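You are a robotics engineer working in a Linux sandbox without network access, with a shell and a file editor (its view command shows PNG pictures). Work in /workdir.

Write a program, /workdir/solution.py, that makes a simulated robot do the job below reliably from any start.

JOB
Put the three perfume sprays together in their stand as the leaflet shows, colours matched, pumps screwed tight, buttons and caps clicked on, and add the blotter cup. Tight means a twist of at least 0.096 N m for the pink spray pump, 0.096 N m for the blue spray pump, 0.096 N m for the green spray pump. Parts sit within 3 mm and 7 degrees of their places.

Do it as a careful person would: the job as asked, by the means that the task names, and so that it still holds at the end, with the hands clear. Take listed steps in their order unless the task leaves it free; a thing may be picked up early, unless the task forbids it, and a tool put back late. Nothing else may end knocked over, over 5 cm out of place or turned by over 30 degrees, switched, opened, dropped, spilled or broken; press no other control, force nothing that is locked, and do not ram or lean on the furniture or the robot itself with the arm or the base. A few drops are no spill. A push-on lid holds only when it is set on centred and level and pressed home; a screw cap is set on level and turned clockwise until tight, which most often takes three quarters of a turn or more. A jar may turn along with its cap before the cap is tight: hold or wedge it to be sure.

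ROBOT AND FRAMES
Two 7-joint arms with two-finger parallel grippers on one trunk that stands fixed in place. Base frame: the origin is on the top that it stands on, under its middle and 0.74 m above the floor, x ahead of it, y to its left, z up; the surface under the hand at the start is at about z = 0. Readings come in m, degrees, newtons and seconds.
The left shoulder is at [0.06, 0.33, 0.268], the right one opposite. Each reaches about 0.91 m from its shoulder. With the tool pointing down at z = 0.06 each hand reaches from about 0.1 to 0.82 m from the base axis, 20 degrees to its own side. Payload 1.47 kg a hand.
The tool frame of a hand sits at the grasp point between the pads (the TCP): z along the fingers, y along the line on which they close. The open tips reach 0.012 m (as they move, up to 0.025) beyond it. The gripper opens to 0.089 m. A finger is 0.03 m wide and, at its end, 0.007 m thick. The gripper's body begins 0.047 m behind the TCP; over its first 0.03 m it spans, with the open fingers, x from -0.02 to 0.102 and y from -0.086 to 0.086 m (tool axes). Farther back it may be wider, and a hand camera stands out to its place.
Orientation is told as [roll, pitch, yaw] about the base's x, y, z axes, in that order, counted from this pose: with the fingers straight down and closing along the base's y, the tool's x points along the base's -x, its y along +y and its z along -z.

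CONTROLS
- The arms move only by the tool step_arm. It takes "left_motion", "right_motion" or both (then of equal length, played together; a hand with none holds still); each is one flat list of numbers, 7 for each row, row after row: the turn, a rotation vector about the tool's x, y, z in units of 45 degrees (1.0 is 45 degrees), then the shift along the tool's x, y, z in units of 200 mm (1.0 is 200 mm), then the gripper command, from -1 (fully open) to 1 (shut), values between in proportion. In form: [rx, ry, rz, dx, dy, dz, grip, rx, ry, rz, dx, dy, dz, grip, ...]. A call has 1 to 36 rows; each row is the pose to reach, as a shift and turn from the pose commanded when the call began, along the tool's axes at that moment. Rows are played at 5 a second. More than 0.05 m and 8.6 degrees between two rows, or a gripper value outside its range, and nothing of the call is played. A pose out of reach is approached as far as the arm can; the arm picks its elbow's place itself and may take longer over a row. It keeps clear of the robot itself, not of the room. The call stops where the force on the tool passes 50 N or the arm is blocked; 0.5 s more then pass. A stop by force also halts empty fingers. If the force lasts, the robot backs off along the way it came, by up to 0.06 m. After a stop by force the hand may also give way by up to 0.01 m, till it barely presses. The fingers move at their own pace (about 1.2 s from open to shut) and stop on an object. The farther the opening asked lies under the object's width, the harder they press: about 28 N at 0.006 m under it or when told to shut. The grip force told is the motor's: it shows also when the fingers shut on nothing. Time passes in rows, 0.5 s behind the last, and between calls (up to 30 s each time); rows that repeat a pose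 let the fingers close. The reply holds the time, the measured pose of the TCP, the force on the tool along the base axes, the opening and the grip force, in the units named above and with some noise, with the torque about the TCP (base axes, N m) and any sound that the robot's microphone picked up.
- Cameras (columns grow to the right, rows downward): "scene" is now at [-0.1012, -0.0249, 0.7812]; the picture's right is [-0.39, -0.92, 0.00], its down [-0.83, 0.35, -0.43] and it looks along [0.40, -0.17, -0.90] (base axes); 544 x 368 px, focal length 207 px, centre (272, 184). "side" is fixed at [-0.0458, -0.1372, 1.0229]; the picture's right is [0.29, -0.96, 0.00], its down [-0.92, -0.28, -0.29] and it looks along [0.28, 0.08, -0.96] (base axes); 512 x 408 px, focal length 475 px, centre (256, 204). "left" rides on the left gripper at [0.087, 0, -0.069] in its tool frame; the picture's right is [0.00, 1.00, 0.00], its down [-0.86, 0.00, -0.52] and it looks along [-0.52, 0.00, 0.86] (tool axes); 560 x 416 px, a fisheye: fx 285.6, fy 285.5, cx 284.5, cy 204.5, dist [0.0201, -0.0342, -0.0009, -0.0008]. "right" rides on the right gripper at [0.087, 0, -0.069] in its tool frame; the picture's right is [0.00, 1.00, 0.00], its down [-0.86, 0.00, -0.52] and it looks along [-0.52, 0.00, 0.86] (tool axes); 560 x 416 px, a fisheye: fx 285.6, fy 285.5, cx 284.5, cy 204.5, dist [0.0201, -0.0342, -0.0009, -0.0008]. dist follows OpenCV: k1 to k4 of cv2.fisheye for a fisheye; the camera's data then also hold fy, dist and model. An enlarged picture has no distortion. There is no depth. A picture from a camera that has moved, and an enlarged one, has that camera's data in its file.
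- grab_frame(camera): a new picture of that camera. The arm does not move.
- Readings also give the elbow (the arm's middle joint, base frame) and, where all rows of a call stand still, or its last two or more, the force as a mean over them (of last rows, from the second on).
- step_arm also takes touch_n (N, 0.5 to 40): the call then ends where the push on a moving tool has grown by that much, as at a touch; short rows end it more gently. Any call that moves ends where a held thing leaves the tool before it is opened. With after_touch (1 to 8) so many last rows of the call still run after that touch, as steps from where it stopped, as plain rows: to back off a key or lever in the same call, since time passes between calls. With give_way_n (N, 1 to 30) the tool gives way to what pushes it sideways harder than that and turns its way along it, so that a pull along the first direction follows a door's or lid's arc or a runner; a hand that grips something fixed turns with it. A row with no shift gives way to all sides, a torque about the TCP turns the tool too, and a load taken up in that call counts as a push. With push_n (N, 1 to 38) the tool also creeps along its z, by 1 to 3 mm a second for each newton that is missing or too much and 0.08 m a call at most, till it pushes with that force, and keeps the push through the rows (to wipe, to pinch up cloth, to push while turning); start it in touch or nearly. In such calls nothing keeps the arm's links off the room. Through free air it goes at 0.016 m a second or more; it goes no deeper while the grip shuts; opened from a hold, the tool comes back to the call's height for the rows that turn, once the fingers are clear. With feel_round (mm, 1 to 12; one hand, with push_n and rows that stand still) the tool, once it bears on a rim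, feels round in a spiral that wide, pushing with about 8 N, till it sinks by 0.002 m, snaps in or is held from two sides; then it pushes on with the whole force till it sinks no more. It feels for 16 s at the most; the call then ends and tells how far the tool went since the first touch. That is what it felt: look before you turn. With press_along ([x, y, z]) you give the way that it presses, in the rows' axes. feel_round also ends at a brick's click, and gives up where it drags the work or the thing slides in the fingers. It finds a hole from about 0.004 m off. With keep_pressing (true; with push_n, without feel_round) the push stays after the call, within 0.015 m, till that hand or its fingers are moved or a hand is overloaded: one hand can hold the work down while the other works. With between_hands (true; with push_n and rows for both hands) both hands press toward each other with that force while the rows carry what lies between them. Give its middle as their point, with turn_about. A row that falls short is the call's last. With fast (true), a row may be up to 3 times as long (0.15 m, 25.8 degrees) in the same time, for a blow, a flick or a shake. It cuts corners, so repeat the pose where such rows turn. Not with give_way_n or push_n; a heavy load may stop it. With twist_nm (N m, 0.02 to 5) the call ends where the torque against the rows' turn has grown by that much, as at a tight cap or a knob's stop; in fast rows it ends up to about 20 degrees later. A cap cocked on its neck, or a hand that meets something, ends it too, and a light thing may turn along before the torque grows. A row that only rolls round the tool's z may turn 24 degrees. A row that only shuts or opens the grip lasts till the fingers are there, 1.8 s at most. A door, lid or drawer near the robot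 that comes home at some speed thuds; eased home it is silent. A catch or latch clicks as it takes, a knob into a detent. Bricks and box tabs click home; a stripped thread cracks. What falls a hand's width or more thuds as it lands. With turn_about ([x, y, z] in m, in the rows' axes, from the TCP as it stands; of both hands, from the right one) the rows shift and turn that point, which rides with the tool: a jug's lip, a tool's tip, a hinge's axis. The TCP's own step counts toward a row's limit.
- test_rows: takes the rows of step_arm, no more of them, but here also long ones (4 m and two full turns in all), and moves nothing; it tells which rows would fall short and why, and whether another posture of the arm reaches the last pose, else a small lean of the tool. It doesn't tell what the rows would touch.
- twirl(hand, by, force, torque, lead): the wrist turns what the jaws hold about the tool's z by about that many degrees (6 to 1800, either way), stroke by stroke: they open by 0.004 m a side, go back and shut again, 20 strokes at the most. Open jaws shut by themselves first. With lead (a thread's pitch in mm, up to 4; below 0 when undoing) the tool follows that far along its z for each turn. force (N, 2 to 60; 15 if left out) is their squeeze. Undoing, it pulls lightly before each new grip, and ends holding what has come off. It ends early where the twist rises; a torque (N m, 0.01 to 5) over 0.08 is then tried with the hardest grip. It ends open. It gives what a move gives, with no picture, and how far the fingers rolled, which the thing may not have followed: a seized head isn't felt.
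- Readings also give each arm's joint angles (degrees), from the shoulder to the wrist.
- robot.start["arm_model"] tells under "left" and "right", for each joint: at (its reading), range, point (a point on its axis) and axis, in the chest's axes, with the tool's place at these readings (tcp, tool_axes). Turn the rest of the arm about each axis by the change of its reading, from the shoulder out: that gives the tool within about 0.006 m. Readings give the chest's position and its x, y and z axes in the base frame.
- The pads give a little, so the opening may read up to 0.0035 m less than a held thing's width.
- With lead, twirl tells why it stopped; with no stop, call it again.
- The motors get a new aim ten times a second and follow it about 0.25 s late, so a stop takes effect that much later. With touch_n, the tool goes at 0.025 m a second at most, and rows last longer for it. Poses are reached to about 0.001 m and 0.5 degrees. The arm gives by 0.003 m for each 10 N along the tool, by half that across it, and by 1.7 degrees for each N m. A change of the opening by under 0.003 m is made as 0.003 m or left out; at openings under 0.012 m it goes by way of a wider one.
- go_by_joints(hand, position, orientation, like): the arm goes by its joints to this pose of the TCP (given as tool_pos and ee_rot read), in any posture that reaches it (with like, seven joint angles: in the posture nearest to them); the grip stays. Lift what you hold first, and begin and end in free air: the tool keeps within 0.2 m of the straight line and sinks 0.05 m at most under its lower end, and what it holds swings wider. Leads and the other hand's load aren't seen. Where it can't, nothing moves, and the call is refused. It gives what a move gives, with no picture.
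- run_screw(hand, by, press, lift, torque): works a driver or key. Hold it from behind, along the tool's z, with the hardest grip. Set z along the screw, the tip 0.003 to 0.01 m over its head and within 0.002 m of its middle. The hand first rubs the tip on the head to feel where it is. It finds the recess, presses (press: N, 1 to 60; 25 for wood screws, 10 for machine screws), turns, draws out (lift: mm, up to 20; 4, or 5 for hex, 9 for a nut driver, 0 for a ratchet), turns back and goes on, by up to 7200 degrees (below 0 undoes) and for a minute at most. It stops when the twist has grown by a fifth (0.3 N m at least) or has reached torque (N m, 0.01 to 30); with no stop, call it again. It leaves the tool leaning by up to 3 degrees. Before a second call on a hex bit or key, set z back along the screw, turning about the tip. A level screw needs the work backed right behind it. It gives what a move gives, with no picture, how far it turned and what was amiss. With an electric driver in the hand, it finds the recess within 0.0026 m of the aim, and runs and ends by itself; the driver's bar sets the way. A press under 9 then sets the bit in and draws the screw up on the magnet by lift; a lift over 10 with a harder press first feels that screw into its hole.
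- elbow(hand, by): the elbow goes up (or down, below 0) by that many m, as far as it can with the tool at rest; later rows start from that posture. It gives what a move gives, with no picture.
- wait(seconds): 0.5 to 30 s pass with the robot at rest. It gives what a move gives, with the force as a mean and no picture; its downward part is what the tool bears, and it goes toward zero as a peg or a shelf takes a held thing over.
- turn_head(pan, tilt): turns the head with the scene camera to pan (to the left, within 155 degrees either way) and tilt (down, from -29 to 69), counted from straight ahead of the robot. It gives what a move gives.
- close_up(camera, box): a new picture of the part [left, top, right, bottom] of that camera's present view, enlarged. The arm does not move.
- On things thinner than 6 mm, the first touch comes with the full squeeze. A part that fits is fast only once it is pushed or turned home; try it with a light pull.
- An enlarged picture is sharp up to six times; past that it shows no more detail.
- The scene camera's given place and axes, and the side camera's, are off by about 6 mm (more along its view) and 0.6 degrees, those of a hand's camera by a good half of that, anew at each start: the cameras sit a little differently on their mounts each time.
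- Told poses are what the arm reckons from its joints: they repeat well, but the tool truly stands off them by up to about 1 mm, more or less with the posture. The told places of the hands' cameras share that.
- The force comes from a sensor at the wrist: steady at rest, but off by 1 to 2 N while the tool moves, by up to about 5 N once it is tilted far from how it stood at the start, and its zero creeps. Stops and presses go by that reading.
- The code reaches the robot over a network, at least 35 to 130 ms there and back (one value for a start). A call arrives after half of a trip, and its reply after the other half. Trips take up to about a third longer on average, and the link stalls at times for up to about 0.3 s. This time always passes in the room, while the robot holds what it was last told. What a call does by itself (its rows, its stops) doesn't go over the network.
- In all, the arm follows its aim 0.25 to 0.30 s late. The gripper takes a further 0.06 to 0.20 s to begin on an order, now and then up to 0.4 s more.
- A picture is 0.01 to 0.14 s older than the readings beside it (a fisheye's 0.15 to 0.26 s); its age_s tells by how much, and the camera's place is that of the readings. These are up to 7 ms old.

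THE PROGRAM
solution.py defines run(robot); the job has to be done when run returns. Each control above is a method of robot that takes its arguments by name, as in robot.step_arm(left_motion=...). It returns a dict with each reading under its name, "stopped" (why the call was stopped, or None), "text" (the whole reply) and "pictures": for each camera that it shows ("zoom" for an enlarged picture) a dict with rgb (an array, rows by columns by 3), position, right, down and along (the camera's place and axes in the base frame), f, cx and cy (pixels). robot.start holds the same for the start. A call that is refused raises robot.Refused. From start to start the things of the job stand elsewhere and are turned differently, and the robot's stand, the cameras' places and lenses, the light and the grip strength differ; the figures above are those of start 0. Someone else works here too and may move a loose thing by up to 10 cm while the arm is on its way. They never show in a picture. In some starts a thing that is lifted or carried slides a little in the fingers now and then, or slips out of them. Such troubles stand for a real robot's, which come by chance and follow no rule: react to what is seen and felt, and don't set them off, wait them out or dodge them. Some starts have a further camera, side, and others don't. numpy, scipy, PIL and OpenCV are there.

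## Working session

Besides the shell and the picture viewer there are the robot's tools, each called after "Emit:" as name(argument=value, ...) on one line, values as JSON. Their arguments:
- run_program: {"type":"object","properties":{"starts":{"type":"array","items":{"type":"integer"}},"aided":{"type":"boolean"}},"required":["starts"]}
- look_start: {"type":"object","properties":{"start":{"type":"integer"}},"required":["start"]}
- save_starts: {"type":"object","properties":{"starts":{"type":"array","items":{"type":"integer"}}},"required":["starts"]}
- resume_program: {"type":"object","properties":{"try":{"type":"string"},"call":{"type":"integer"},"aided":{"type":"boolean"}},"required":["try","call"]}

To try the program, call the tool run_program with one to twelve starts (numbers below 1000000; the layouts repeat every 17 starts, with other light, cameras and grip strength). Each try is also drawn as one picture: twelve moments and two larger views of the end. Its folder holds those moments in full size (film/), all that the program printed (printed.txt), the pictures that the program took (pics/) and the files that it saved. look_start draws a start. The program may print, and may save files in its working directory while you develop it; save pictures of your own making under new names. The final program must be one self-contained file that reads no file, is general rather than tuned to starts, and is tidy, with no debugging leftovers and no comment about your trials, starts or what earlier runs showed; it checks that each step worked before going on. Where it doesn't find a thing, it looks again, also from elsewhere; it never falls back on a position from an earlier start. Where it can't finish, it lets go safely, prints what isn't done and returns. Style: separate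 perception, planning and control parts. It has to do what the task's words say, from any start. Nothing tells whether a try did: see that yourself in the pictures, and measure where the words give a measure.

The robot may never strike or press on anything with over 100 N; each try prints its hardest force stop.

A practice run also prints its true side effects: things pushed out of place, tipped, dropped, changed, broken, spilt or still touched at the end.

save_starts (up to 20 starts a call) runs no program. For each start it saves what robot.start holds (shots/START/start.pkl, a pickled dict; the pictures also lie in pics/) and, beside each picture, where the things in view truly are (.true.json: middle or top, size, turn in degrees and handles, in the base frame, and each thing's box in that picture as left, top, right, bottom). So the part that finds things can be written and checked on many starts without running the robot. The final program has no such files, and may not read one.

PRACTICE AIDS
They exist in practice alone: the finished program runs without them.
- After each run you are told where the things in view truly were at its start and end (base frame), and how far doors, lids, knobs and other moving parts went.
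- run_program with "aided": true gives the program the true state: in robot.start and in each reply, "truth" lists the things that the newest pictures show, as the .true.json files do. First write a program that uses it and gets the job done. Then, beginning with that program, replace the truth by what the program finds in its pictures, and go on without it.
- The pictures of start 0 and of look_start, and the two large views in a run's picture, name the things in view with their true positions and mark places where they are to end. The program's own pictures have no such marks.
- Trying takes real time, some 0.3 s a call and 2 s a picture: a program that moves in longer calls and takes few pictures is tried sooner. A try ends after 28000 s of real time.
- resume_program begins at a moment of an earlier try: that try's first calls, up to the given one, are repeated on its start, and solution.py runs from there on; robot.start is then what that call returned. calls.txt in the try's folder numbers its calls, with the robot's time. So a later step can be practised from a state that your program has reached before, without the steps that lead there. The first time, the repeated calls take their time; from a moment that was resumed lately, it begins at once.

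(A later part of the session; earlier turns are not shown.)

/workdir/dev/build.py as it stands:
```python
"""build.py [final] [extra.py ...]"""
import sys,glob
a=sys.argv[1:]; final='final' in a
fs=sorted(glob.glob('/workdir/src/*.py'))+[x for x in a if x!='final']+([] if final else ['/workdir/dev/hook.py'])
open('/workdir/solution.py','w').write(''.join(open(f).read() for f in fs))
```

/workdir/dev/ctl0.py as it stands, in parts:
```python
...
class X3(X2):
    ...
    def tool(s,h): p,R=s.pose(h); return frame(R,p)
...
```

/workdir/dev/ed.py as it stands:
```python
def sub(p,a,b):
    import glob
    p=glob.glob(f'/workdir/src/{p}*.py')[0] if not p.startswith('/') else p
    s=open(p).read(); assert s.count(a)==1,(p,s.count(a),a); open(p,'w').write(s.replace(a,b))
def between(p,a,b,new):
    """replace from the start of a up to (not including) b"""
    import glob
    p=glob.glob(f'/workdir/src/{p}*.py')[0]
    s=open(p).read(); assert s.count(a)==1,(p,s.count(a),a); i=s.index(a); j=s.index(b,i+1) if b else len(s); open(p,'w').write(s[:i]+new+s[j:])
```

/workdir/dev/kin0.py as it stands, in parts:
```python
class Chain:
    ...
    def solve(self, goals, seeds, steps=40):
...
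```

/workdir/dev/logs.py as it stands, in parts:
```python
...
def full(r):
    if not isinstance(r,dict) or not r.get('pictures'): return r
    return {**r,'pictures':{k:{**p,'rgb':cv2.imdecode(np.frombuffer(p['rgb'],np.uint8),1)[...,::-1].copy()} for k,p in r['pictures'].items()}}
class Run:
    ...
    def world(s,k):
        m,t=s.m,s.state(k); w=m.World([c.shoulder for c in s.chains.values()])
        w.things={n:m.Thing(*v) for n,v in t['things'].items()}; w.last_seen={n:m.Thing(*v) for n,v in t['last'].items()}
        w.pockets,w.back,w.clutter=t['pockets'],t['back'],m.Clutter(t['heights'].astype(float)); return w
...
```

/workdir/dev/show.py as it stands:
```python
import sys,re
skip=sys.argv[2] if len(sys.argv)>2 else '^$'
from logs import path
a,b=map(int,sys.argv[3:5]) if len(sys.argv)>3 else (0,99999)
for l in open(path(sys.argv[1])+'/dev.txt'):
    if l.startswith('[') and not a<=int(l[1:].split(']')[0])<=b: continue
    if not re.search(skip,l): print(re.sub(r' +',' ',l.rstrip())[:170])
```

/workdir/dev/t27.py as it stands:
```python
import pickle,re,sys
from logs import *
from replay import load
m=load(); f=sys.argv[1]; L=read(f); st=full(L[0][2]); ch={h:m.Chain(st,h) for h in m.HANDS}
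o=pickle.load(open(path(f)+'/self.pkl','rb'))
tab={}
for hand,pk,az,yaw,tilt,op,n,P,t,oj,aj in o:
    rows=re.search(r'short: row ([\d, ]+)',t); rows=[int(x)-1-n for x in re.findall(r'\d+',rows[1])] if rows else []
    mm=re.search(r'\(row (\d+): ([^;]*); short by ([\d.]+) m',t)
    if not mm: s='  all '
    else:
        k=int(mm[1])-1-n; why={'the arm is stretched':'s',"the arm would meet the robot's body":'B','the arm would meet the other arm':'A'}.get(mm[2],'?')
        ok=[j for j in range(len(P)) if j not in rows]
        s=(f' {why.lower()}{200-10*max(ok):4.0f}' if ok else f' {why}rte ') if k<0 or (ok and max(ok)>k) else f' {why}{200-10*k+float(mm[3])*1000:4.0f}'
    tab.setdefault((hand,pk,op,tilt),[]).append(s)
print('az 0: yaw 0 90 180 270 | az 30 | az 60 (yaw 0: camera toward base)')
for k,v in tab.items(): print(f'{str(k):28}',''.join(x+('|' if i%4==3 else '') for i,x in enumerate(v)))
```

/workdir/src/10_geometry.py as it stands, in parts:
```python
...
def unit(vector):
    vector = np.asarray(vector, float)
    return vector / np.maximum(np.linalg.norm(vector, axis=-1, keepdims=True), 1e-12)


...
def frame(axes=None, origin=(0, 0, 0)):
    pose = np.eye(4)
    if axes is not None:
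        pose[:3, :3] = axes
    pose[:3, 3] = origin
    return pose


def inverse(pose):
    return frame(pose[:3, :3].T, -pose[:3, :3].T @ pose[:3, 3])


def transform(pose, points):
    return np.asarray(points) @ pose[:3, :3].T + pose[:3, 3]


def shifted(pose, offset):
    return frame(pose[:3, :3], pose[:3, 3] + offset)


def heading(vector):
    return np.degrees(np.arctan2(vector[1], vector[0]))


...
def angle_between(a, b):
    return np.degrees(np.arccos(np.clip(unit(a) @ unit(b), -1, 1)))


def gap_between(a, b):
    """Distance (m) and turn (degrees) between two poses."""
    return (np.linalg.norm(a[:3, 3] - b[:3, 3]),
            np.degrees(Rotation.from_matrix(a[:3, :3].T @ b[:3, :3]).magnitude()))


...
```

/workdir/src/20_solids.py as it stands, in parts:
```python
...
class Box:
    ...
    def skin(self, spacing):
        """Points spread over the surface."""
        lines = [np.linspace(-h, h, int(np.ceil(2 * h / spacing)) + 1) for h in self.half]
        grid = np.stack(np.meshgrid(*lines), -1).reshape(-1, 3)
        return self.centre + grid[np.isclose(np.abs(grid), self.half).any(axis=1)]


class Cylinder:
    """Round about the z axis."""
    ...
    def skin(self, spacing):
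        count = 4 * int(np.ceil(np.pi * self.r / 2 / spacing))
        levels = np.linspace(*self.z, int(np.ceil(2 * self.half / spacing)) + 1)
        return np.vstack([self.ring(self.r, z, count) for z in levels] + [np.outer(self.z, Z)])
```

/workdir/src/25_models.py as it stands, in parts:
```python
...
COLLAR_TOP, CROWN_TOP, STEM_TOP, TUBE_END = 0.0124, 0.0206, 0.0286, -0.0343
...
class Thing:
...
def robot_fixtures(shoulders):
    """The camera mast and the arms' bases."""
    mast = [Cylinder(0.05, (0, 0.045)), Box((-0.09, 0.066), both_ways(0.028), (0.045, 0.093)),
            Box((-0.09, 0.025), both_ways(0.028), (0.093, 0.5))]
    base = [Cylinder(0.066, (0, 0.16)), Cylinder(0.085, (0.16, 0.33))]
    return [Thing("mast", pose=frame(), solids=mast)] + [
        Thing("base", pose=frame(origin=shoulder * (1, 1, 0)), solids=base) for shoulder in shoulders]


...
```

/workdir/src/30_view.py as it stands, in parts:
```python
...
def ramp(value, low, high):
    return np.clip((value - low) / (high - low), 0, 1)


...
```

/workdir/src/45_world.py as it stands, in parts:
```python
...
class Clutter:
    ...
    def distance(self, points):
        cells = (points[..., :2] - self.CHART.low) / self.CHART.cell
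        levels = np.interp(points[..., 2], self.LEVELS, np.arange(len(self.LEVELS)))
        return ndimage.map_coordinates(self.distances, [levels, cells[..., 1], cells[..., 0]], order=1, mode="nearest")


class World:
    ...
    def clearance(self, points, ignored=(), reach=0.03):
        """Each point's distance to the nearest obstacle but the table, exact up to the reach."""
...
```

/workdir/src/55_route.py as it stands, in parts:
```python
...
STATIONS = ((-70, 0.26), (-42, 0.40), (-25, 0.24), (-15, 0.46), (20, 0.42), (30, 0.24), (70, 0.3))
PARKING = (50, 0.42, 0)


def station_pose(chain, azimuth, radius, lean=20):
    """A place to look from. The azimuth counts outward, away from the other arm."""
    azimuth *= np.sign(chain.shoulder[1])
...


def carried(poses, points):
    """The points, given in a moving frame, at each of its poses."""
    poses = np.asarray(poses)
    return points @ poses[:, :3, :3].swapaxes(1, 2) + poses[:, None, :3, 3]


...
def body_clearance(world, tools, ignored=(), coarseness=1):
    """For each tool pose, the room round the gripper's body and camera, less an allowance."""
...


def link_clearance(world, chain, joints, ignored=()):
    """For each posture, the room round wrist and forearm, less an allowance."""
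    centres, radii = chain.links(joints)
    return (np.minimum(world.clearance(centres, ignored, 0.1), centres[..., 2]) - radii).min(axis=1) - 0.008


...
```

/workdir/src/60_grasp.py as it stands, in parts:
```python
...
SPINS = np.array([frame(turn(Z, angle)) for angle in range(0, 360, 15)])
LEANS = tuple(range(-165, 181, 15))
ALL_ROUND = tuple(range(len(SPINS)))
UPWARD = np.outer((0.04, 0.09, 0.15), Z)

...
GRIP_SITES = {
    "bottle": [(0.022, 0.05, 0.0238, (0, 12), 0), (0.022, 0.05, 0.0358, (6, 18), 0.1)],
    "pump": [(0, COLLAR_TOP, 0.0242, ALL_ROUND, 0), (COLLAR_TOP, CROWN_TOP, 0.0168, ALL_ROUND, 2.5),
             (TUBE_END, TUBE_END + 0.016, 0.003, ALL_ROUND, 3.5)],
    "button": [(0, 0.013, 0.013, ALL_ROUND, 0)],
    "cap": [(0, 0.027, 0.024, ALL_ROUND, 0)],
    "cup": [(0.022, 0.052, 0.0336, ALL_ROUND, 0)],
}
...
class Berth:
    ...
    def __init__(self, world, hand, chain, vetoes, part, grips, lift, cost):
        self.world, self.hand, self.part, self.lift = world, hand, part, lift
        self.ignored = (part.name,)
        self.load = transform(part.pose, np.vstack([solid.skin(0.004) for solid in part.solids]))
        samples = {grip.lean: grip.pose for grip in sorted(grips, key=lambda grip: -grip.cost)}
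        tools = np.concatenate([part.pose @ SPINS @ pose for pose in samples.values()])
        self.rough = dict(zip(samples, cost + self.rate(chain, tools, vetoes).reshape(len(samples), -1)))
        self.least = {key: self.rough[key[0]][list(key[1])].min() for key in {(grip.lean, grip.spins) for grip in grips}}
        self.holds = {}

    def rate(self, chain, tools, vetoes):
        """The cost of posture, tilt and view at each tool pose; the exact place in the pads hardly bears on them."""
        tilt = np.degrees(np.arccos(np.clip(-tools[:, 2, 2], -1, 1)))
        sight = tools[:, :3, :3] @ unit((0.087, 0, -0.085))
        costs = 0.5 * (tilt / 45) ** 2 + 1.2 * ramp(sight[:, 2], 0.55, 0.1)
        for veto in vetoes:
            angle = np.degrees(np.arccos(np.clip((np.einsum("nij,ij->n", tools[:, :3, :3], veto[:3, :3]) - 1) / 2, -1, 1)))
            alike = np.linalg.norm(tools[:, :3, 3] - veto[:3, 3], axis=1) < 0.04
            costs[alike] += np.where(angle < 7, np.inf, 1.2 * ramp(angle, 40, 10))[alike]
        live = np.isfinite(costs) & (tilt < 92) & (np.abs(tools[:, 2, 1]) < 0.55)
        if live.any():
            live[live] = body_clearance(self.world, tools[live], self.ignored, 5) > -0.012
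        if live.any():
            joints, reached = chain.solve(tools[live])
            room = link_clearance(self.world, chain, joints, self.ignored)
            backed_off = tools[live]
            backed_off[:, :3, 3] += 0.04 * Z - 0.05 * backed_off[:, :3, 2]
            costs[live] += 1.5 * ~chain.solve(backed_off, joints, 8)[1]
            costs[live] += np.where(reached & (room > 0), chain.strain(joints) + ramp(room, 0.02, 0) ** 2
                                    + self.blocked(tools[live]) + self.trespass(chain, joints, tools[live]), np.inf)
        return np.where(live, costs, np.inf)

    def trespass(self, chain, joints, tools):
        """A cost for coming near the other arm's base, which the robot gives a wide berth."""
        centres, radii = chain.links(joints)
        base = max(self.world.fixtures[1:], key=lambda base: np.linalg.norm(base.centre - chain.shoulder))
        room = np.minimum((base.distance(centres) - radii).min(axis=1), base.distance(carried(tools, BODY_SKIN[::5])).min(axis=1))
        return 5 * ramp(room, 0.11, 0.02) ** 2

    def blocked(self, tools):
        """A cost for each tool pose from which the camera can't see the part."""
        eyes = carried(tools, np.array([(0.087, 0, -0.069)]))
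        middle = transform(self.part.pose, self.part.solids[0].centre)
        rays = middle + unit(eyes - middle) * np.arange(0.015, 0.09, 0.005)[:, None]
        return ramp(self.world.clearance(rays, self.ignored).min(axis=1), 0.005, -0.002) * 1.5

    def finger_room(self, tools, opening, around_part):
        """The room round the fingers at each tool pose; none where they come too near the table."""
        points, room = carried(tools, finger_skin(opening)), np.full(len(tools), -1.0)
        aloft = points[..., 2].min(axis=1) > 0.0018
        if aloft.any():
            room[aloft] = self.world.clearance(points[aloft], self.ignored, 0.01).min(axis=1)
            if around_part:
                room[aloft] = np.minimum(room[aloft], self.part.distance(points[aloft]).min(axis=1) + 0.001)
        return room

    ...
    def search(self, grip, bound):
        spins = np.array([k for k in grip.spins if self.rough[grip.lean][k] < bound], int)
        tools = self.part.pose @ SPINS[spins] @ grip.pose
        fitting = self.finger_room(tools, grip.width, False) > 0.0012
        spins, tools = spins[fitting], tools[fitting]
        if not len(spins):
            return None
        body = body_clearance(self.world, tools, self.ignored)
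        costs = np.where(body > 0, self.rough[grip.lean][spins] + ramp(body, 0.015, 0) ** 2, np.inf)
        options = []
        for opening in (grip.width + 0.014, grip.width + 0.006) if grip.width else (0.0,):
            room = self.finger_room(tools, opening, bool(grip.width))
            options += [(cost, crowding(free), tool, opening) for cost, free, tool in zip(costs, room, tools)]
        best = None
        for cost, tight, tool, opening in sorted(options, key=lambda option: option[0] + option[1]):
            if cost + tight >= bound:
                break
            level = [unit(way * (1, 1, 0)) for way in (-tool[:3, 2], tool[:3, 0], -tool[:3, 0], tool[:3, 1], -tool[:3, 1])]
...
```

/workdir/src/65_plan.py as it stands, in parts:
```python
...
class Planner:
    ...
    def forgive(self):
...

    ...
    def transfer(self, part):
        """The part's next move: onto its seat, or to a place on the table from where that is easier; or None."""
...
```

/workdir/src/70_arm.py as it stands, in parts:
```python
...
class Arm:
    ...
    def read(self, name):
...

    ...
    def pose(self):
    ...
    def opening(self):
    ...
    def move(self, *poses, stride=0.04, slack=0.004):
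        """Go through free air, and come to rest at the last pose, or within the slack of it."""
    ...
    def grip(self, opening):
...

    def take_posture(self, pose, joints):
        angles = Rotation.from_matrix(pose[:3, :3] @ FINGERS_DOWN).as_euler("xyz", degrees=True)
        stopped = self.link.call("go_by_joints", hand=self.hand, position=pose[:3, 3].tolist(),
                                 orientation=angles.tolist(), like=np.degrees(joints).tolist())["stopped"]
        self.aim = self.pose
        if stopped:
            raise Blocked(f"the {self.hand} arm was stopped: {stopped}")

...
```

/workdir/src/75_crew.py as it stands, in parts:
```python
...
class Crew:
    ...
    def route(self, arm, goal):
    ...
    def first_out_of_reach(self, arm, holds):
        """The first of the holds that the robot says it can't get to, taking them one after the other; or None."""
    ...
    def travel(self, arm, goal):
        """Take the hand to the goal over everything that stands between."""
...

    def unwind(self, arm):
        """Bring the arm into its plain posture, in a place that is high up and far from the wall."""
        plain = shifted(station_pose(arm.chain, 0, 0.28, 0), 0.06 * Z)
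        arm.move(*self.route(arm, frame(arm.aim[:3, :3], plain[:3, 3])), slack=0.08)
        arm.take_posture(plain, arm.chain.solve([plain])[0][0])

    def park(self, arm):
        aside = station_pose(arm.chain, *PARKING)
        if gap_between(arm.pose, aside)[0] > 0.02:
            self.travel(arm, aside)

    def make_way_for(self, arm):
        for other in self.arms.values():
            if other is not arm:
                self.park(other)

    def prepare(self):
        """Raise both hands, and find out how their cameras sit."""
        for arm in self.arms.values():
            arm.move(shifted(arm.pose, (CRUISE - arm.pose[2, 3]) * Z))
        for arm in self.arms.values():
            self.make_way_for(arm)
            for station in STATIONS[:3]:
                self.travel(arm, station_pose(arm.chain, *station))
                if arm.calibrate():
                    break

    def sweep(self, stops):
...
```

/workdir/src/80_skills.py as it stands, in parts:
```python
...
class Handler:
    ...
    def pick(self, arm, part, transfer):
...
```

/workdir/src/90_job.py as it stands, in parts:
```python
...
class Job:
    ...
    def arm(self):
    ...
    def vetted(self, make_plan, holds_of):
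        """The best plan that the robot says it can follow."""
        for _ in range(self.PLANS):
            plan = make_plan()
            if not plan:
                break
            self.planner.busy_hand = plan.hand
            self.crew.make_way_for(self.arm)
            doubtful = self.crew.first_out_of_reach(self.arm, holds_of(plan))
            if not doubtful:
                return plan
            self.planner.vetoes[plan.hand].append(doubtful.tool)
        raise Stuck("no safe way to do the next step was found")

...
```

```bash
cd /workdir && export PYTHONPATH=dev:$PYTHONPATH; cat runs/041_start24/dev.txt; python3 dev/t27.py 041_start24
```

```text
[16] left 25 [ 20. -24. -56. 106. -20.  88.  18.] 1.6000000000000014 [-0.0121 -0.4028  0.548 ]
[53] left 25 [ 20. -24. -56. 107. -20.  88.  18.] 0.0 [-0.0121 -0.4028  0.548 ]
[91] left 45 [ 32. -33. -60. 106. -28.  92.  25.] 7.0 [-0.0319 -0.4419  0.528 ]
[129] back [-48. -11.  -2. 107.  -0.  84.   0.] 8.699999999999989
[137] right 25 [ 20. -24. -56. 106. -20.  88.  17.] 1.7000000000000028 [-0.0109  0.4028  0.5479]
[175] back [-49. -11.  -1. 107.  -0.  84.   0.] 8.199999999999989
[175] real s 166 cpu 8 MB 234 {'step_arm': 32, 'test_rows': 116, 'go_by_joints': 11}
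az 0: yaw 0 90 180 270 | az 30 | az 60 (yaw 0: camera toward base)
('left', 25, 0.0, 0)          s 180 B 136 B 128 B 136| B 179 B 134 B 125 B 134| B 174 A 127 A 124 A 129|
('left', 25, 0.0, 15)         B 155 B 124 B 105 B 124| B 152 B 122 B 102 B 122| B 148 B 116 B  97 B 116|
('left', 25, 0.0, 30)         s 130 s 110 s 100 s 110| B 121 B 108 B  98 B 108| B 116 B 101 B  91 B 101|
('left', 25, 0.04, 0)         s 180 B 154 B 128 B 154| B 179 B 152 B 125 B 152| B 174 B 146 A 124 B 146|
('left', 25, 0.04, 15)        B 155 B 136 B 105 B 136| B 152 B 135 B 102 B 135| B 148 B 129 B  97 B 129|
('left', 25, 0.04, 30)        s 130 s 120 s 100 s 120| B 121 B 119 B  96 B 119| B 116 B 114 B  91 B 114|
('left', 45, 0.0, 0)          s 180 B 136 B 128 B 136| B 179 B 134 B 125 B 134| B 174 B 127 A 120 B 129|
('left', 45, 0.0, 15)         B 155 B 124 B 105 B 124| B 152 B 122 B 102 B 122| B 148 B 116 B  97 B 116|
('left', 45, 0.0, 30)         s 130 s 110 s 100 s 110| B 121 B 108 B  98 B 108| B 116 B 101 B  91 B 101|
('right', 25, 0.0, 0)         s 180 B 138 B 129 B 138| B 180 B 135 B 126 B 135| B 174 A 129 A 124 A 129|
('right', 25, 0.0, 15)        B 156 B 125 B 106 B 125| B 154 B 124 B 104 B 124| B 149 B 116 B  98 B 116|
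('right', 25, 0.0, 30)        s 130 s 110 s 100 s 110| B 122 B 109 B  99 B 109| B 116 B 101 B  91 B 101|
```

```bash
cd /workdir && export PYTHONPATH=dev:$PYTHONPATH; cat dev/ed.py
python3 - <<'E'
from ed import *
sub('25','''    base = [Cylinder(0.066, (0, 0.16)), Cylinder(0.085, (0.16, 0.33))]
    return [Thing("mast", pose=frame(), solids=mast)] + [
        Thing("base", pose=frame(origin=shoulder * (1, 1, 0)), solids=base) for shoulder in shoulders]
''','''    fixtures = [Thing("mast", pose=frame(), solids=mast)]
    for shoulder in shoulders:
        bulge = Box((-0.08, 0.03), sorted((0, -0.125 * np.sign(shoulder[1]))), (0.2, 0.35))
        fixtures.append(Thing("base", pose=frame(origin=shoulder * (1, 1, 0)),
                              solids=[Cylinder(0.066, (0, 0.16)), Cylinder(0.08, (0.16, 0.33)), bulge]))
    return fixtures
''')
sub('25','"""The camera mast and the arms\' bases."""','"""The camera mast, and each arm\'s base with the shoulder as it stands while the arm is parked."""')
sub('55','''PARKING = (50, 0.42, 0)
''','''PARKING = (50, 0.42, 0)
TUCKED = np.radians([25, -15, -75, 107, -15, 84, 0])    # parked, with the shoulder's bulge turned to the rear
''')
sub('55','''def link_clearance(''','''def own_clearance(world, tools, opening):
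    """For each tool pose, the room left before the robot holds its fingers back from its own body."""
    balls = np.array([(0, side * y, z) for y, z in ((0.026 + 0.45 * opening, -0.045), (0.004 + 0.5 * opening, 0.012))
                      for side in (-1, 1)])
    distances = np.min([fixture.distance(carried(tools, balls)) for fixture in world.fixtures], axis=0)
    return (distances - (0.042, 0.042, 0.022, 0.022)).min(axis=1)


def link_clearance(''')
between('60','    def trespass(','    def blocked(','')
sub('60','''+ self.blocked(tools[live]) + self.trespass(chain, joints, tools[live]), np.inf)''','''+ self.blocked(tools[live]), np.inf)''')
sub('60','''        samples = {grip.lean: grip.pose for grip in sorted(grips, key=lambda grip: -grip.cost)}''','''        samples = {grip.family: grip.pose for grip in sorted(grips, key=lambda grip: -grip.cost)}''')
sub('60','''        self.least = {key: self.rough[key[0]][list(key[1])].min() for key in {(grip.lean, grip.spins) for grip in grips}}
''','''        self.least = {family: costs.min() for family, costs in self.rough.items()}
''')
print(open('src/60_grasp.py').read().count('grip.lean'))
E
grep -n "\.lean\|\.spins\|Grip(" src/*.py dev/spy.py
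```

```text
def sub(p,a,b):
    import glob
    p=glob.glob(f'/workdir/src/{p}*.py')[0] if not p.startswith('/') else p
    s=open(p).read(); assert s.count(a)==1,(p,s.count(a),a); open(p,'w').write(s.replace(a,b))
def between(p,a,b,new):
    """replace from the start of a up to (not including) b"""
    import glob
    p=glob.glob(f'/workdir/src/{p}*.py')[0]
    s=open(p).read(); assert s.count(a)==1,(p,s.count(a),a); i=s.index(a); j=s.index(b,i+1) if b else len(s); open(p,'w').write(s[:i]+new+s[j:])
4
src/60_grasp.py:50:                grips.append(Grip(cost + 2.5 * (1 - min(borne, 1)) + 25 * abs(across) + 0.01 * abs(depth - 11),
src/60_grasp.py:58:        return Grip(0, 0, grip_pose(0, 0.002, 0.0242, 0, 0), 0.0242, ALL_ROUND)
src/60_grasp.py:59:    return Grip(0, 0, grip_pose(0, part.vertices[:, 2].max(), 0, 0, 0), 0.0, ALL_ROUND)
src/60_grasp.py:156:        spins = np.array([k for k in grip.spins if self.rough[grip.lean][k] < bound], int)
src/60_grasp.py:163:        costs = np.where(body > 0, self.rough[grip.lean][spins] + ramp(body, 0.015, 0) ** 2, np.inf)
src/60_grasp.py:189:    options = [(grip.cost, source.least[grip.lean, grip.spins], target.least[grip.lean, grip.spins], grip, source, target)
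dev/spy.py:25:    print('PLAN',p.name,r.hand,f"{r.cost:.1f} lean{g.lean} w{g.width*1000:.0f} u{c[0]*1000:.0f} v{(fingertip(g.width)-c[2])*1000:.0f} to{r.goal.pose[:3,3].round(3)} |",_desc(r.pick),'|',_desc(r.place),'t',_L.log[-1][2].get('t'))
```

```bash
cd /workdir && export PYTHONPATH=dev:$PYTHONPATH; python3 - <<'E'
from ed import *
sub('60','''ALL_ROUND = tuple(range(len(SPINS)))
''','')
sub('60','''    "bottle": [(0.022, 0.05, 0.0238, (0, 12), 0), (0.022, 0.05, 0.0358, (6, 18), 0.1)],
    "pump": [(0, COLLAR_TOP, 0.0242, ALL_ROUND, 0), (COLLAR_TOP, CROWN_TOP, 0.0168, ALL_ROUND, 2.5),
             (TUBE_END, TUBE_END + 0.016, 0.003, ALL_ROUND, 3.5)],
    "button": [(0, 0.013, 0.013, ALL_ROUND, 0)],
    "cap": [(0, 0.027, 0.024, ALL_ROUND, 0)],
    "cup": [(0.022, 0.052, 0.0336, ALL_ROUND, 0)],''','''    "bottle": [(0.022, 0.05, 0.0238, SPINS[::12], 0), (0.022, 0.05, 0.0358, SPINS[6::12], 0.1)],
    "pump": [(0, COLLAR_TOP, 0.0242, SPINS, 0), (COLLAR_TOP, CROWN_TOP, 0.0168, SPINS, 2.5),
             (TUBE_END, TUBE_END + 0.016, 0.003, SPINS, 3.5)],
    "button": [(0, 0.013, 0.013, SPINS, 0)],
    "cap": [(0, 0.027, 0.024, SPINS, 0)],
    "cup": [(0.022, 0.052, 0.0336, SPINS, 0)],''')
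sub('60','0.0242, ALL_ROUND)','0.0242, SPINS)')
sub('60','0.0, ALL_ROUND)','0.0, SPINS)')
between('60','        self.world, self.hand, self.part, self.lift = world','        if live.any():\n            live[live] = body','''        self.world, self.hand, self.part, self.lift, self.vetoes = world, hand, part, lift, vetoes
        self.ignored = (part.name,)
        self.load = transform(part.pose, np.vstack([solid.skin(0.004) for solid in part.solids]))
        samples = {(grip.lean, grip.width): grip for grip in sorted(grips, key=lambda grip: -grip.cost)}
        tools = np.concatenate([part.pose @ grip.spins @ grip.pose for grip in samples.values()])
        self.rough = dict(zip(samples, cost + self.rate(chain, tools).reshape(len(samples), -1)))
        self.least = {family: costs.min() for family, costs in self.rough.items()}
        self.holds = {}

    def off_vetoes(self, tools, reach):
        """For each tool pose, the least turn (degrees) to a veto within reach of it."""
        angles = np.full(len(tools), 180.0)
        for veto in self.vetoes:
            cosines = (np.einsum("nij,ij->n", tools[:, :3, :3], veto[:3, :3]) - 1) / 2
            near = np.linalg.norm(tools[:, :3, 3] - veto[:3, 3], axis=1) < reach
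            angles[near] = np.minimum(angles, np.degrees(np.arccos(np.clip(cosines, -1, 1))))[near]
        return angles

    def rate(self, chain, tools):
        """The cost of posture, tilt and view at each tool pose; the exact place in the pads hardly bears on them."""
        tilt = np.degrees(np.arccos(np.clip(-tools[:, 2, 2], -1, 1)))
        sight = tools[:, :3, :3] @ unit((0.087, 0, -0.085))
        costs = 0.5 * (tilt / 45) ** 2 + 1.2 * ramp(sight[:, 2], 0.55, 0.1) + 1.5 * ramp(self.off_vetoes(tools, 0.04), 40, 0)
        live = (tilt < 92) & (np.abs(tools[:, 2, 1]) < 0.55)
''')
sub('60','''        if aloft.any():
            room[aloft] = self.world.clearance(points[aloft], self.ignored, 0.01).min(axis=1)
''','''        if aloft.any():
            room[aloft] = np.minimum(self.world.clearance(points[aloft], self.ignored, 0.01).min(axis=1),
                                     own_clearance(self.world, tools[aloft], opening))
''')
between('60','        spins = np.array([k for k in grip.spins','        options = []','''        rough = self.rough[grip.lean, grip.width]
        rough, tools = rough[rough < bound], self.part.pose @ grip.spins[rough < bound] @ grip.pose
        fitting = (self.finger_room(tools, grip.width, False) > 0.0012) & (self.off_vetoes(tools, 0.015) > 7)
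        if not fitting.any():
            return None
        rough, tools = rough[fitting], tools[fitting]
        body = body_clearance(self.world, tools, self.ignored)
        costs = np.where(body > 0, rough + ramp(body, 0.015, 0) ** 2, np.inf)
''')
sub('60','source.least[grip.lean, grip.spins], target.least[grip.lean, grip.spins]','source.least[grip.lean, grip.width], target.least[grip.lean, grip.width]')

between('75','    def unwind(self, arm):','    def prepare(self):','''    def unwind(self, arm):
        """Bring the arm into its plain posture, high up and far from the wall. Returns whether it had to move."""
        plain = shifted(station_pose(arm.chain, 0, 0.28, 0), 0.06 * Z)
        distance, angle = gap_between(arm.pose, plain)
        if distance < 0.01 and angle < 5:
            return False
        arm.move(*self.route(arm, frame(arm.aim[:3, :3], plain[:3, 3])), slack=0.08)
        arm.take_posture(plain)
        return True

    def park(self, arm):
        aside = station_pose(arm.chain, *PARKING)
        if gap_between(arm.pose, aside)[0] > 0.02:
            self.travel(arm, aside)
        if arm.joints[0] < 0:
            with contextlib.suppress(Blocked):
                arm.take_posture(aside, TUCKED)

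    def make_way_for(self, arm):
        """Park the other arm, and make this one ready if it is parked."""
        for other in self.arms.values():
            if other is not arm:
                self.park(other)
        if gap_between(arm.pose, station_pose(arm.chain, *PARKING))[0] < 0.02 and arm.joints[0] > 0:
            arm.take_posture(arm.aim)

''')
sub('70','''    def take_posture(self, pose, joints):
''','''    def take_posture(self, pose, joints=None):
        """Go to the pose with the joints near the given ones, or with the elbow plainly up."""
        joints = self.chain.solve([pose])[0][0] if joints is None else joints
''')
sub('90','''            doubtful = self.crew.first_out_of_reach(self.arm, holds_of(plan))
''','''            doubtful = self.crew.first_out_of_reach(self.arm, holds_of(plan))
            if doubtful and self.crew.unwind(self.arm):
                self.arm.grip(0.0)
                doubtful = self.crew.first_out_of_reach(self.arm, holds_of(plan))
''')
E
python3 dev/build.py dev/spy.py; cat dev/replay.py | head -20; cat > dev/t28.py <<'E'
"""plan for a part from a saved state: t28.py run call part"""
import sys,time
from logs import *
R=Run(sys.argv[1]); m=R.m; W=R.world(int(sys.argv[2])); P=m.Planner(W,R.chains)
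for name in sys.argv[3:]:
  P.forgive()
  for i in range(3):
    t=time.time(); r=P.transfer(W[name])
    if not r: print(name,'none',round(time.time()-t,1)); break
    g=r.grip; c=m.transform(m.inverse(g.pose),W[name].solids[0].centre)
    d=lambda h:f"c{h.cost:.1f} tilt{m.angle_between(h.tool[:3,2],-m.Z):.0f} cam{m.heading(h.tool[:3,0]):.0f} o{h.opening*1000:.0f} own{m.own_clearance(W,[h.tool],h.opening)[0]*1000:.0f}"
    print(name,r.hand,f"{r.cost:.1f} lean{g.lean} w{g.width*1000:.0f} u{c[0]*1000:.0f} to{r.goal.pose[:3,3].round(3)} |",d(r.pick),'|',d(r.place),round(time.time()-t,1),'s')
    P.vetoes[r.hand].append(r.pick.tool)
E
python3 dev/t28.py 038_start24 301 'pink pump' 'cup'; python3 dev/t28.py 038_start21 380 'green pump'; python3 dev/t28.py 038_start22 469 'pink button'
```

```text
"""Replay robot: feeds a run's log.pkl to a (changed) program, as long as the calls match."""
import pickle, sys, glob, importlib.util, types
class End(BaseException): pass
class Replay:
    class Refused(Exception): pass
    def __init__(s, folder, stop=None, loose=False):
        s.loose = loose
        s.log = pickle.load(open(f'{folder}/log.pkl', 'rb')); s.start = s.log[0][2]; s.k = 0; s.stop = stop
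    def __getattr__(s, name):
        def call(**kw):
            s.k += 1
            if s.k >= len(s.log) or s.k == s.stop: raise End(f'end at {s.k}')
            n, k, r = s.log[s.k]
            if name == 'close_up' and s.loose:
                j = s.k
                while j > 0 and s.log[j - 1][0] == 'close_up': j -= 1
                near = []
                while j < len(s.log) and s.log[j][0] == 'close_up': near.append(j); j += 1
                if not near: s.k -= 1; return s.last
                s.k = near[-1] - 1
pink pump left 4.9 lean-90 w3 u-32 to[0.456 0.275 0.012] | c1.0 tilt15 cam-34 o9 own18 | c0.0 tilt0 cam-0 o17 own311 24.4 s
pink pump left 8.6 lean90 w3 u44 to[0.197 0.095 0.012] | c3.2 tilt15 cam146 o9 own29 | c0.3 tilt15 cam60 o17 own64 24.0 s
pink pump left 9.1 lean-105 w3 u-28 to[0.203 0.095 0.012] | c4.0 tilt21 cam-38 o9 own32 | c0.2 tilt15 cam-60 o17 own87 23.8 s
cup left 0.0 lean0 w34 u0 to[ 0.325 -0.188  0.012] | c0.0 tilt0 cam-75 o48 own74 | c0.0 tilt0 cam-60 o48 own139 0.6 s
cup left 0.1 lean0 w34 u0 to[ 0.325 -0.188  0.012] | c0.1 tilt0 cam-15 o48 own62 | c0.0 tilt0 cam-60 o48 own139 0.5 s
cup left 0.1 lean0 w34 u0 to[ 0.325 -0.188  0.012] | c0.1 tilt0 cam-150 o48 own37 | c0.0 tilt0 cam-60 o48 own139 0.4 s
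green pump left 4.8 lean-90 w3 u-32 to[0.481 0.3   0.012] | c1.0 tilt30 cam-86 o9 own20 | c0.0 tilt0 cam-0 o17 own335 23.6 s
green pump left 7.2 lean-90 w3 u-30 to[0.481 0.3   0.012] | c3.3 tilt15 cam-86 o9 own1 | c0.0 tilt0 cam-0 o17 own332 22.4 s
green pump left 7.2 lean90 w3 u32 to[0.48  0.303 0.012] | c3.0 tilt30 cam94 o9 own20 | c0.3 tilt15 cam-150 o17 own321 23.8 s
pink button left 2.7 lean-15 w13 u3 to[0.31  0.106 0.085] | c0.6 tilt15 cam30 o27 own25 | c0.4 tilt15 cam-40 o27 own201 0.9 s
pink button left 3.7 lean-15 w13 u3 to[0.31  0.106 0.085] | c1.6 tilt15 cam45 o27 own35 | c0.4 tilt15 cam-40 o27 own201 0.8 s
pink button left 3.8 lean-15 w13 u3 to[0.31  0.106 0.085] | c1.7 tilt15 cam-0 o19 own6 | c0.4 tilt15 cam-40 o27 own201 0.7 s
```

```bash
cd /workdir && export PYTHONPATH=dev:$PYTHONPATH; grep -h "PLAN.*pump" runs/03*/dev.txt runs/02*/dev.txt | grep -v " w24 " | cut -c1-170 | head; echo; python3 dev/show.py 038_start21 'meas|hold|feel' 378 420 | head -20; sed -i 's/^R=Run(sys.argv\[1\]); m=R.m;/R=Run(sys.argv[1]); m=R.m\nimport os\nif os.environ.get("NOTUBE"): m.GRIP_SITES["pump"].pop()\npass;/; s/range(3)/range(int(os.environ.get("N",3)))/' dev/t28.py; N=1 NOTUBE=1 python3 dev/t28.py 038_start21 380 'green pump';  N=1 NOTUBE=1 python3 dev/t28.py 038_start24 301 'pink pump'; N=1 python3 -m cProfile -s cumtime dev/t28.py 038_start24 301 'pink pump' | head -32 | cut -c1-150
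```

```text
[456] PLAN green pump left 7.8 lean-90 w3 u-32 v5 to[0.48  0.303 0.012] | c3.9 tilt30 cam-86 o9 e1 l1 | c0.0 tilt0 cam30 o17 e1 l1 t None
[457] PLAN green pump right 8.0 lean-75 w3 u-37 v11 to[0.48  0.303 0.012] | c2.6 tilt33 cam-79 o9 e1 l1 | c0.3 tilt21 cam26 o17 e1 l1 t None
[459] PLAN green pump right 7.6 lean-75 w3 u-37 v11 to[0.455 0.278 0.012] | c2.4 tilt33 cam-79 o9 e1 l1 | c0.1 tilt15 cam30 o17 e1 l1 t None
[436] PLAN pink pump left 14.0 lean105 w3 u25 v-4 to[0.45  0.281 0.012] | c9.0 tilt21 cam143 o9 e1 l3 | c0.5 tilt15 cam-90 o17 e1 l1 t 547.7
[569] PLAN pink pump left 14.0 lean105 w3 u25 v-4 to[0.45  0.281 0.012] | c9.0 tilt21 cam143 o9 e1 l3 | c0.5 tilt15 cam-90 o17 e1 l1 t 801.8
[467] PLAN green pump right 8.2 lean-75 w3 u-37 v11 to[0.297 0.23  0.012] | c2.7 tilt33 cam-139 o9 e1 l3 | c0.3 tilt15 cam120 o17 e1 l1 t None
[296] PLAN pink pump right 6.6 lean-90 w17 u22 v4 to[ 0.17  -0.078  0.012] | c1.2 tilt15 cam-53 o31 e1 l1 | c1.2 tilt15 cam-150 o31 e1 l1 t None

[381] VETO [True, False] row 22: the arm is stretched; short by 0.084 m and 7.0 degrees; anothe
[381] PLAN blue pump left 1.4 lean-75 w24 u0 v6 to[0.48 0.303 0.012] | c1.1 tilt15 cam-53 o38 e1 l1 | c0.2 tilt15 cam30 o38 e1 l1 t None
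[407] PLAN blue pump right 4.8 lean-30 w24 u-6 v3 to[ 0.289 -0.032 0.07 ] | c2.2 tilt60 cam30 o38 e1 l1 | c1.2 tilt30 cam45 o38 e1 l1 t 559.0
green pump none 58.1
pink pump none 78.2
pink pump left 4.9 lean-90 w3 u-32 to[0.456 0.275 0.012] | c1.0 tilt15 cam-34 o9 own18 | c0.0 tilt0 cam-0 o17 own311 30.6 s
         12458053 function calls (12441897 primitive calls) in 31.167 seconds

   Ordered by: cumulative time

   ncalls  tottime  percall  cumtime  percall filename:lineno(function)
    413/1    0.003    0.000   31.173   31.173 {built-in method builtins.exec}
        1    0.000    0.000   31.173   31.173 t28.py:1(<module>)
        1    0.001    0.001   30.643   30.643 65_plan.py:101(transfer)
        1    0.031    0.031   28.188   28.188 65_plan.py:120(detour)
       55    0.335    0.006   20.760    0.377 60_grasp.py:192(best_transfer)
    29304    0.042    0.000   19.995    0.001 60_grasp.py:152(hold)
    14566    0.323    0.000   19.935    0.001 60_grasp.py:160(search)
    15828    2.821    0.000   15.000    0.001 45_world.py:83(clearance)
     3188    0.153    0.000   14.002    0.004 60_grasp.py:135(way_out)
    21448    0.245    0.000   12.391    0.001 60_grasp.py:124(finger_room)
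       58    0.001    0.000    9.840    0.170 65_plan.py:97(berths)
      116    0.101    0.001    8.478    0.073 60_grasp.py:80(__init__)
    50668    0.157    0.000    8.426    0.000 25_models.py:81(distance)
      116    0.025    0.000    8.184    0.071 60_grasp.py:99(rate)
     5154    0.060    0.000    7.019    0.001 55_route.py:36(body_clearance)
      232    1.071    0.005    6.473    0.028 50_kinematics.py:46(solve)
    15828    0.937    0.000    6.333    0.000 45_world.py:52(distance)
    15828    0.074    0.000    4.698    0.000 _interpolation.py:374(map_coordinates)
    15828    4.289    0.000    4.289    0.000 {built-in method scipy.ndimage._nd_image.geometric_transform}
   102158    3.541    0.000    3.541    0.000 20_solids.py:47(distance)
    56305    0.986    0.000    3.424    0.000 20_solids.py:18(distance)
     4524    1.565    0.000    3.037    0.001 50_kinematics.py:22(forward)
       18    0.004    0.000    3.027    0.168 65_plan.py:114(set_down)
   614501    2.938    0.000    2.938    0.000 {method 'reduce' of 'numpy.ufunc' objects}
     8860    0.069    0.000    1.731    0.000 55_route.py:42(own_clearance)
    60765    0.028    0.000    1.573    0.000 {method 'max' of 'numpy.ndarray' objects}
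```

Emit:
run_program(starts=[24,28,29,34], aided=true)

```text
start 24: the program ran to its end; ended at 1139 s after 663 calls; force stops 0; side effects: none; picture: runs/042_start24/film.png
truly, at the start (base frame, m): marble perfume stand middle [0.325, -0.095, 0.014], turned -90.0 degrees; pink perfume bottle middle [0.363, 0.089, 0.031], turned -7.0 degrees; blue perfume bottle middle [0.481, 0.133, 0.031], turned 143.0 degrees; green perfume bottle middle [0.408, -0.186, 0.031], turned 47.0 degrees; blotter cup middle [0.143, -0.128, 0.042], turned -88.0 degrees; pink spray pump middle [0.172, -0.331, 0.012], turned 147.0 degrees; pink spray button middle [0.368, 0.146, 0.007], turned -115.0 degrees; pink spray cap middle [0.175, -0.043, 0.014], turned -84.0 degrees; blue spray pump middle [0.245, -0.103, 0.012], turned -25.0 degrees; blue spray button middle [0.401, -0.132, 0.007], turned 96.0 degrees; blue spray cap middle [0.282, 0.194, 0.014], turned 175.0 degrees; green spray pump middle [0.396, -0.04, 0.012], turned -59.0 degrees; green spray button middle [0.313, 0.061, 0.007], turned -57.0 degrees; green spray cap middle [0.464, 0.031, 0.014], turned -176.0 degrees; pump holder middle [0.32, -0.29, 0.025], turned -90.0 degrees; perfume spray leaflet middle [0.614, -0.128, 0.133], turned -90.0 degrees
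truly, at the end (base frame, m): marble perfume stand middle [0.325, -0.095, 0.014], turned -90.0 degrees; pink perfume bottle middle [0.325, -0.002, 0.043], turned -88.0 degrees; blue perfume bottle middle [0.325, -0.064, 0.043], turned 90.0 degrees; green perfume bottle middle [0.325, -0.126, 0.043], turned 90.0 degrees; blotter cup middle [0.143, -0.128, 0.042], turned -88.0 degrees; pink spray pump middle [0.325, -0.002, 0.062], turned 31.0 degrees; pink spray button middle [0.368, 0.146, 0.007], turned -115.0 degrees; pink spray cap middle [0.175, -0.043, 0.014], turned -84.0 degrees; blue spray pump middle [0.371, -0.005, 0.012], turned -162.0 degrees; blue spray button middle [0.401, -0.132, 0.007], turned 96.0 degrees; blue spray cap middle [0.282, 0.194, 0.014], turned 175.0 degrees; green spray pump middle [0.432, -0.052, 0.012], turned -83.0 degrees; green spray button middle [0.313, 0.061, 0.007], turned -57.0 degrees; green spray cap middle [0.464, 0.031, 0.014], turned -176.0 degrees; stepped side middle [0.215, 0.67, 0.083], turned -90.0 degrees; stepped side middle [0.215, 0.625, 0.083], turned -90.0 degrees

start 28: the program ran to its end; ended at 1409 s after 820 calls; force stops 0; side effects: none; picture: runs/042_start28/film.png
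truly, at the start (base frame, m): marble perfume stand middle [0.329, -0.069, 0.014], turned -92.0 degrees; pink perfume bottle middle [0.18, -0.107, 0.031], turned -69.0 degrees; blue perfume bottle middle [0.319, 0.113, 0.031], turned -82.0 degrees; green perfume bottle middle [0.276, 0.237, 0.031], turned -86.0 degrees; blotter cup middle [0.457, -0.207, 0.042], turned -18.0 degrees; pink spray pump middle [0.417, -0.135, 0.012], turned 60.0 degrees; pink spray button middle [0.261, -0.005, 0.007], turned 149.0 degrees; pink spray cap middle [0.164, 0.04, 0.014], turned -47.0 degrees; blue spray pump middle [0.195, -0.362, 0.012], turned -70.0 degrees; blue spray button middle [0.125, -0.229, 0.007], turned 144.0 degrees; blue spray cap middle [0.139, 0.096, 0.014], turned -164.0 degrees; green spray pump middle [0.252, -0.127, 0.012], turned 172.0 degrees; green spray button middle [0.102, -0.12, 0.007], turned 10.0 degrees; green spray cap middle [0.481, 0.145, 0.014], turned 92.0 degrees; pump holder middle [0.32, -0.29, 0.025], turned -90.0 degrees; perfume spray leaflet middle [0.614, -0.13, 0.133], turned -92.0 degrees
truly, at the end (base frame, m): marble perfume stand middle [0.329, -0.069, 0.014], turned -92.0 degrees; pink perfume bottle middle [0.332, 0.024, 0.043], turned -90.0 degrees; blue perfume bottle middle [0.33, -0.039, 0.043], turned -92.0 degrees; green perfume bottle middle [0.329, -0.1, 0.043], turned -92.0 degrees; blotter cup middle [0.327, -0.163, 0.054], turned 115.0 degrees; pink spray pump middle [0.332, 0.024, 0.062], turned 121.0 degrees; pink spray button middle [0.332, 0.024, 0.092], turned 43.0 degrees; pink spray cap middle [0.332, 0.024, 0.091], turned -63.0 degrees; blue spray pump middle [0.33, -0.039, 0.062], turned -95.0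 degrees; blue spray button middle [0.33, -0.039, 0.093], turned 68.0 degrees; blue spray cap middle [0.33, -0.039, 0.091], turned 165.0 degrees; green spray pump middle [0.329, -0.1, 0.062], turned 19.0 degrees; green spray button middle [0.329, -0.1, 0.092], turned 113.0 degrees; green spray cap middle [0.329, -0.1, 0.091], turned 91.0 degrees; stepped side middle [0.215, 0.67, 0.083], turned -90.0 degrees; stepped side middle [0.215, 0.625, 0.083], turned -90.0 degrees

start 29: the program ran to its end; ended at 1375 s after 887 calls; force stops 0; side effects: none; picture: runs/042_start29/film.png
truly, at the start (base frame, m): marble perfume stand middle [0.36, -0.027, 0.014], turned -85.0 degrees; pink perfume bottle middle [0.359, 0.285, 0.031], turned -65.0 degrees; blue perfume bottle middle [0.222, 0.085, 0.031], turned -77.0 degrees; green perfume bottle middle [0.171, 0.264, 0.031], turned 129.0 degrees; blotter cup middle [0.127, -0.062, 0.042], turned 53.0 degrees; pink spray pump middle [0.28, -0.254, 0.02], turned 107.0 degrees; pink spray button middle [0.181, -0.299, 0.007], turned 167.0 degrees; pink spray cap middle [0.133, 0.129, 0.014], turned 42.0 degrees; blue spray pump middle [0.473, -0.198, 0.012], turned -169.0 degrees; blue spray button middle [0.236, -0.09, 0.007], turned -131.0 degrees; blue spray cap middle [0.342, 0.165, 0.014], turned -138.0 degrees; green spray pump middle [0.234, -0.192, 0.02], turned 4.0 degrees; green spray button middle [0.28, -0.089, 0.007], turned -42.0 degrees; green spray cap middle [0.111, 0.032, 0.014], turned 118.0 degrees; perfume spray leaflet middle [0.586, 0.027, 0.133], turned -85.0 degrees; pump holder middle [0.309, -0.214, 0.025], turned -87.0 degrees
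truly, at the end (base frame, m): marble perfume stand middle [0.36, -0.027, 0.014], turned -85.0 degrees; pink perfume bottle middle [0.352, 0.066, 0.043], turned -85.0 degrees; blue perfume bottle middle [0.357, 0.004, 0.043], turned -85.0 degrees; green perfume bottle middle [0.362, -0.057, 0.043], turned 95.0 degrees; blotter cup middle [0.368, -0.12, 0.054], turned -16.0 degrees; pink spray pump middle [0.352, 0.066, 0.062], turned 176.0 degrees; pink spray button middle [0.352, 0.066, 0.092], turned 128.0 degrees; pink spray cap middle [0.352, 0.066, 0.091], turned 16.0 degrees; blue spray pump middle [0.357, 0.004, 0.062], turned -115.0 degrees; blue spray button middle [0.357, 0.004, 0.092], turned -112.0 degrees; blue spray cap middle [0.357, 0.004, 0.091], turned -149.0 degrees; green spray pump middle [0.362, -0.057, 0.062], turned -179.0 degrees; green spray button middle [0.362, -0.057, 0.092], turned -37.0 degrees; green spray cap middle [0.362, -0.057, 0.091], turned 108.0 degrees; stepped side middle [0.215, 0.675, 0.083], turned -90.0 degrees; stepped side middle [0.215, 0.72, 0.083], turned -90.0 degrees

start 34: the program ran to its end; ended at 1620 s after 973 calls; force stops 0; side effects: none; picture: runs/042_start34/film.png
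truly, at the start (base frame, m): marble perfume stand middle [0.264, -0.039, 0.014], turned -91.0 degrees; pink perfume bottle middle [0.17, 0.154, 0.031], turned -72.0 degrees; blue perfume bottle middle [0.189, 0.094, 0.031], turned 40.0 degrees; green perfume bottle middle [0.359, 0.217, 0.031], turned 145.0 degrees; blotter cup middle [0.155, -0.216, 0.042], turned 121.0 degrees; pink spray pump middle [0.391, -0.346, 0.012], turned 102.0 degrees; pink spray button middle [0.436, -0.032, 0.007], turned 153.0 degrees; pink spray cap middle [0.386, 0.026, 0.014], turned 84.0 degrees; blue spray pump middle [0.165, 0.019, 0.012], turned 129.0 degrees; blue spray button middle [0.186, -0.17, 0.007], turned -105.0 degrees; blue spray cap middle [0.153, 0.252, 0.014], turned 29.0 degrees; green spray pump middle [0.184, -0.286, 0.012], turned 33.0 degrees; green spray button middle [0.307, -0.391, 0.007], turned 161.0 degrees; green spray cap middle [0.454, 0.251, 0.014], turned -77.0 degrees; perfume spray leaflet middle [0.571, -0.009, 0.133], turned -86.0 degrees; powder brush middle [0.445, -0.467, 0.034], turned -90.0 degrees
truly, at the end (base frame, m): marble perfume stand middle [0.264, -0.039, 0.014], turned -91.0 degrees; pink perfume bottle middle [0.265, 0.053, 0.043], turned -91.0 degrees; blue perfume bottle middle [0.264, -0.008, 0.043], turned 90.0 degrees; green perfume bottle middle [0.263, -0.071, 0.043], turned 89.0 degrees; blotter cup middle [0.263, -0.133, 0.054], turned 62.0 degrees; pink spray pump middle [0.265, 0.053, 0.062], turned -52.0 degrees; pink spray button middle [0.265, 0.053, 0.093], turned -118.0 degrees; pink spray cap middle [0.265, 0.053, 0.091], turned 84.0 degrees; blue spray pump middle [0.264, -0.008, 0.062], turned 48.0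 degrees; blue spray button middle [0.264, -0.008, 0.092], turned -71.0 degrees; blue spray cap middle [0.264, -0.008, 0.091], turned 104.0 degrees; green spray pump middle [0.263, -0.071, 0.062], turned 4.0 degrees; green spray button middle [0.263, -0.071, 0.092], turned -170.0 degrees; green spray cap middle [0.263, -0.071, 0.091], turned -3.0 degrees; stepped side middle [0.215, 0.675, 0.083], turned -90.0 degrees; stepped side middle [0.215, 0.72, 0.083], turned -90.0 degrees
```

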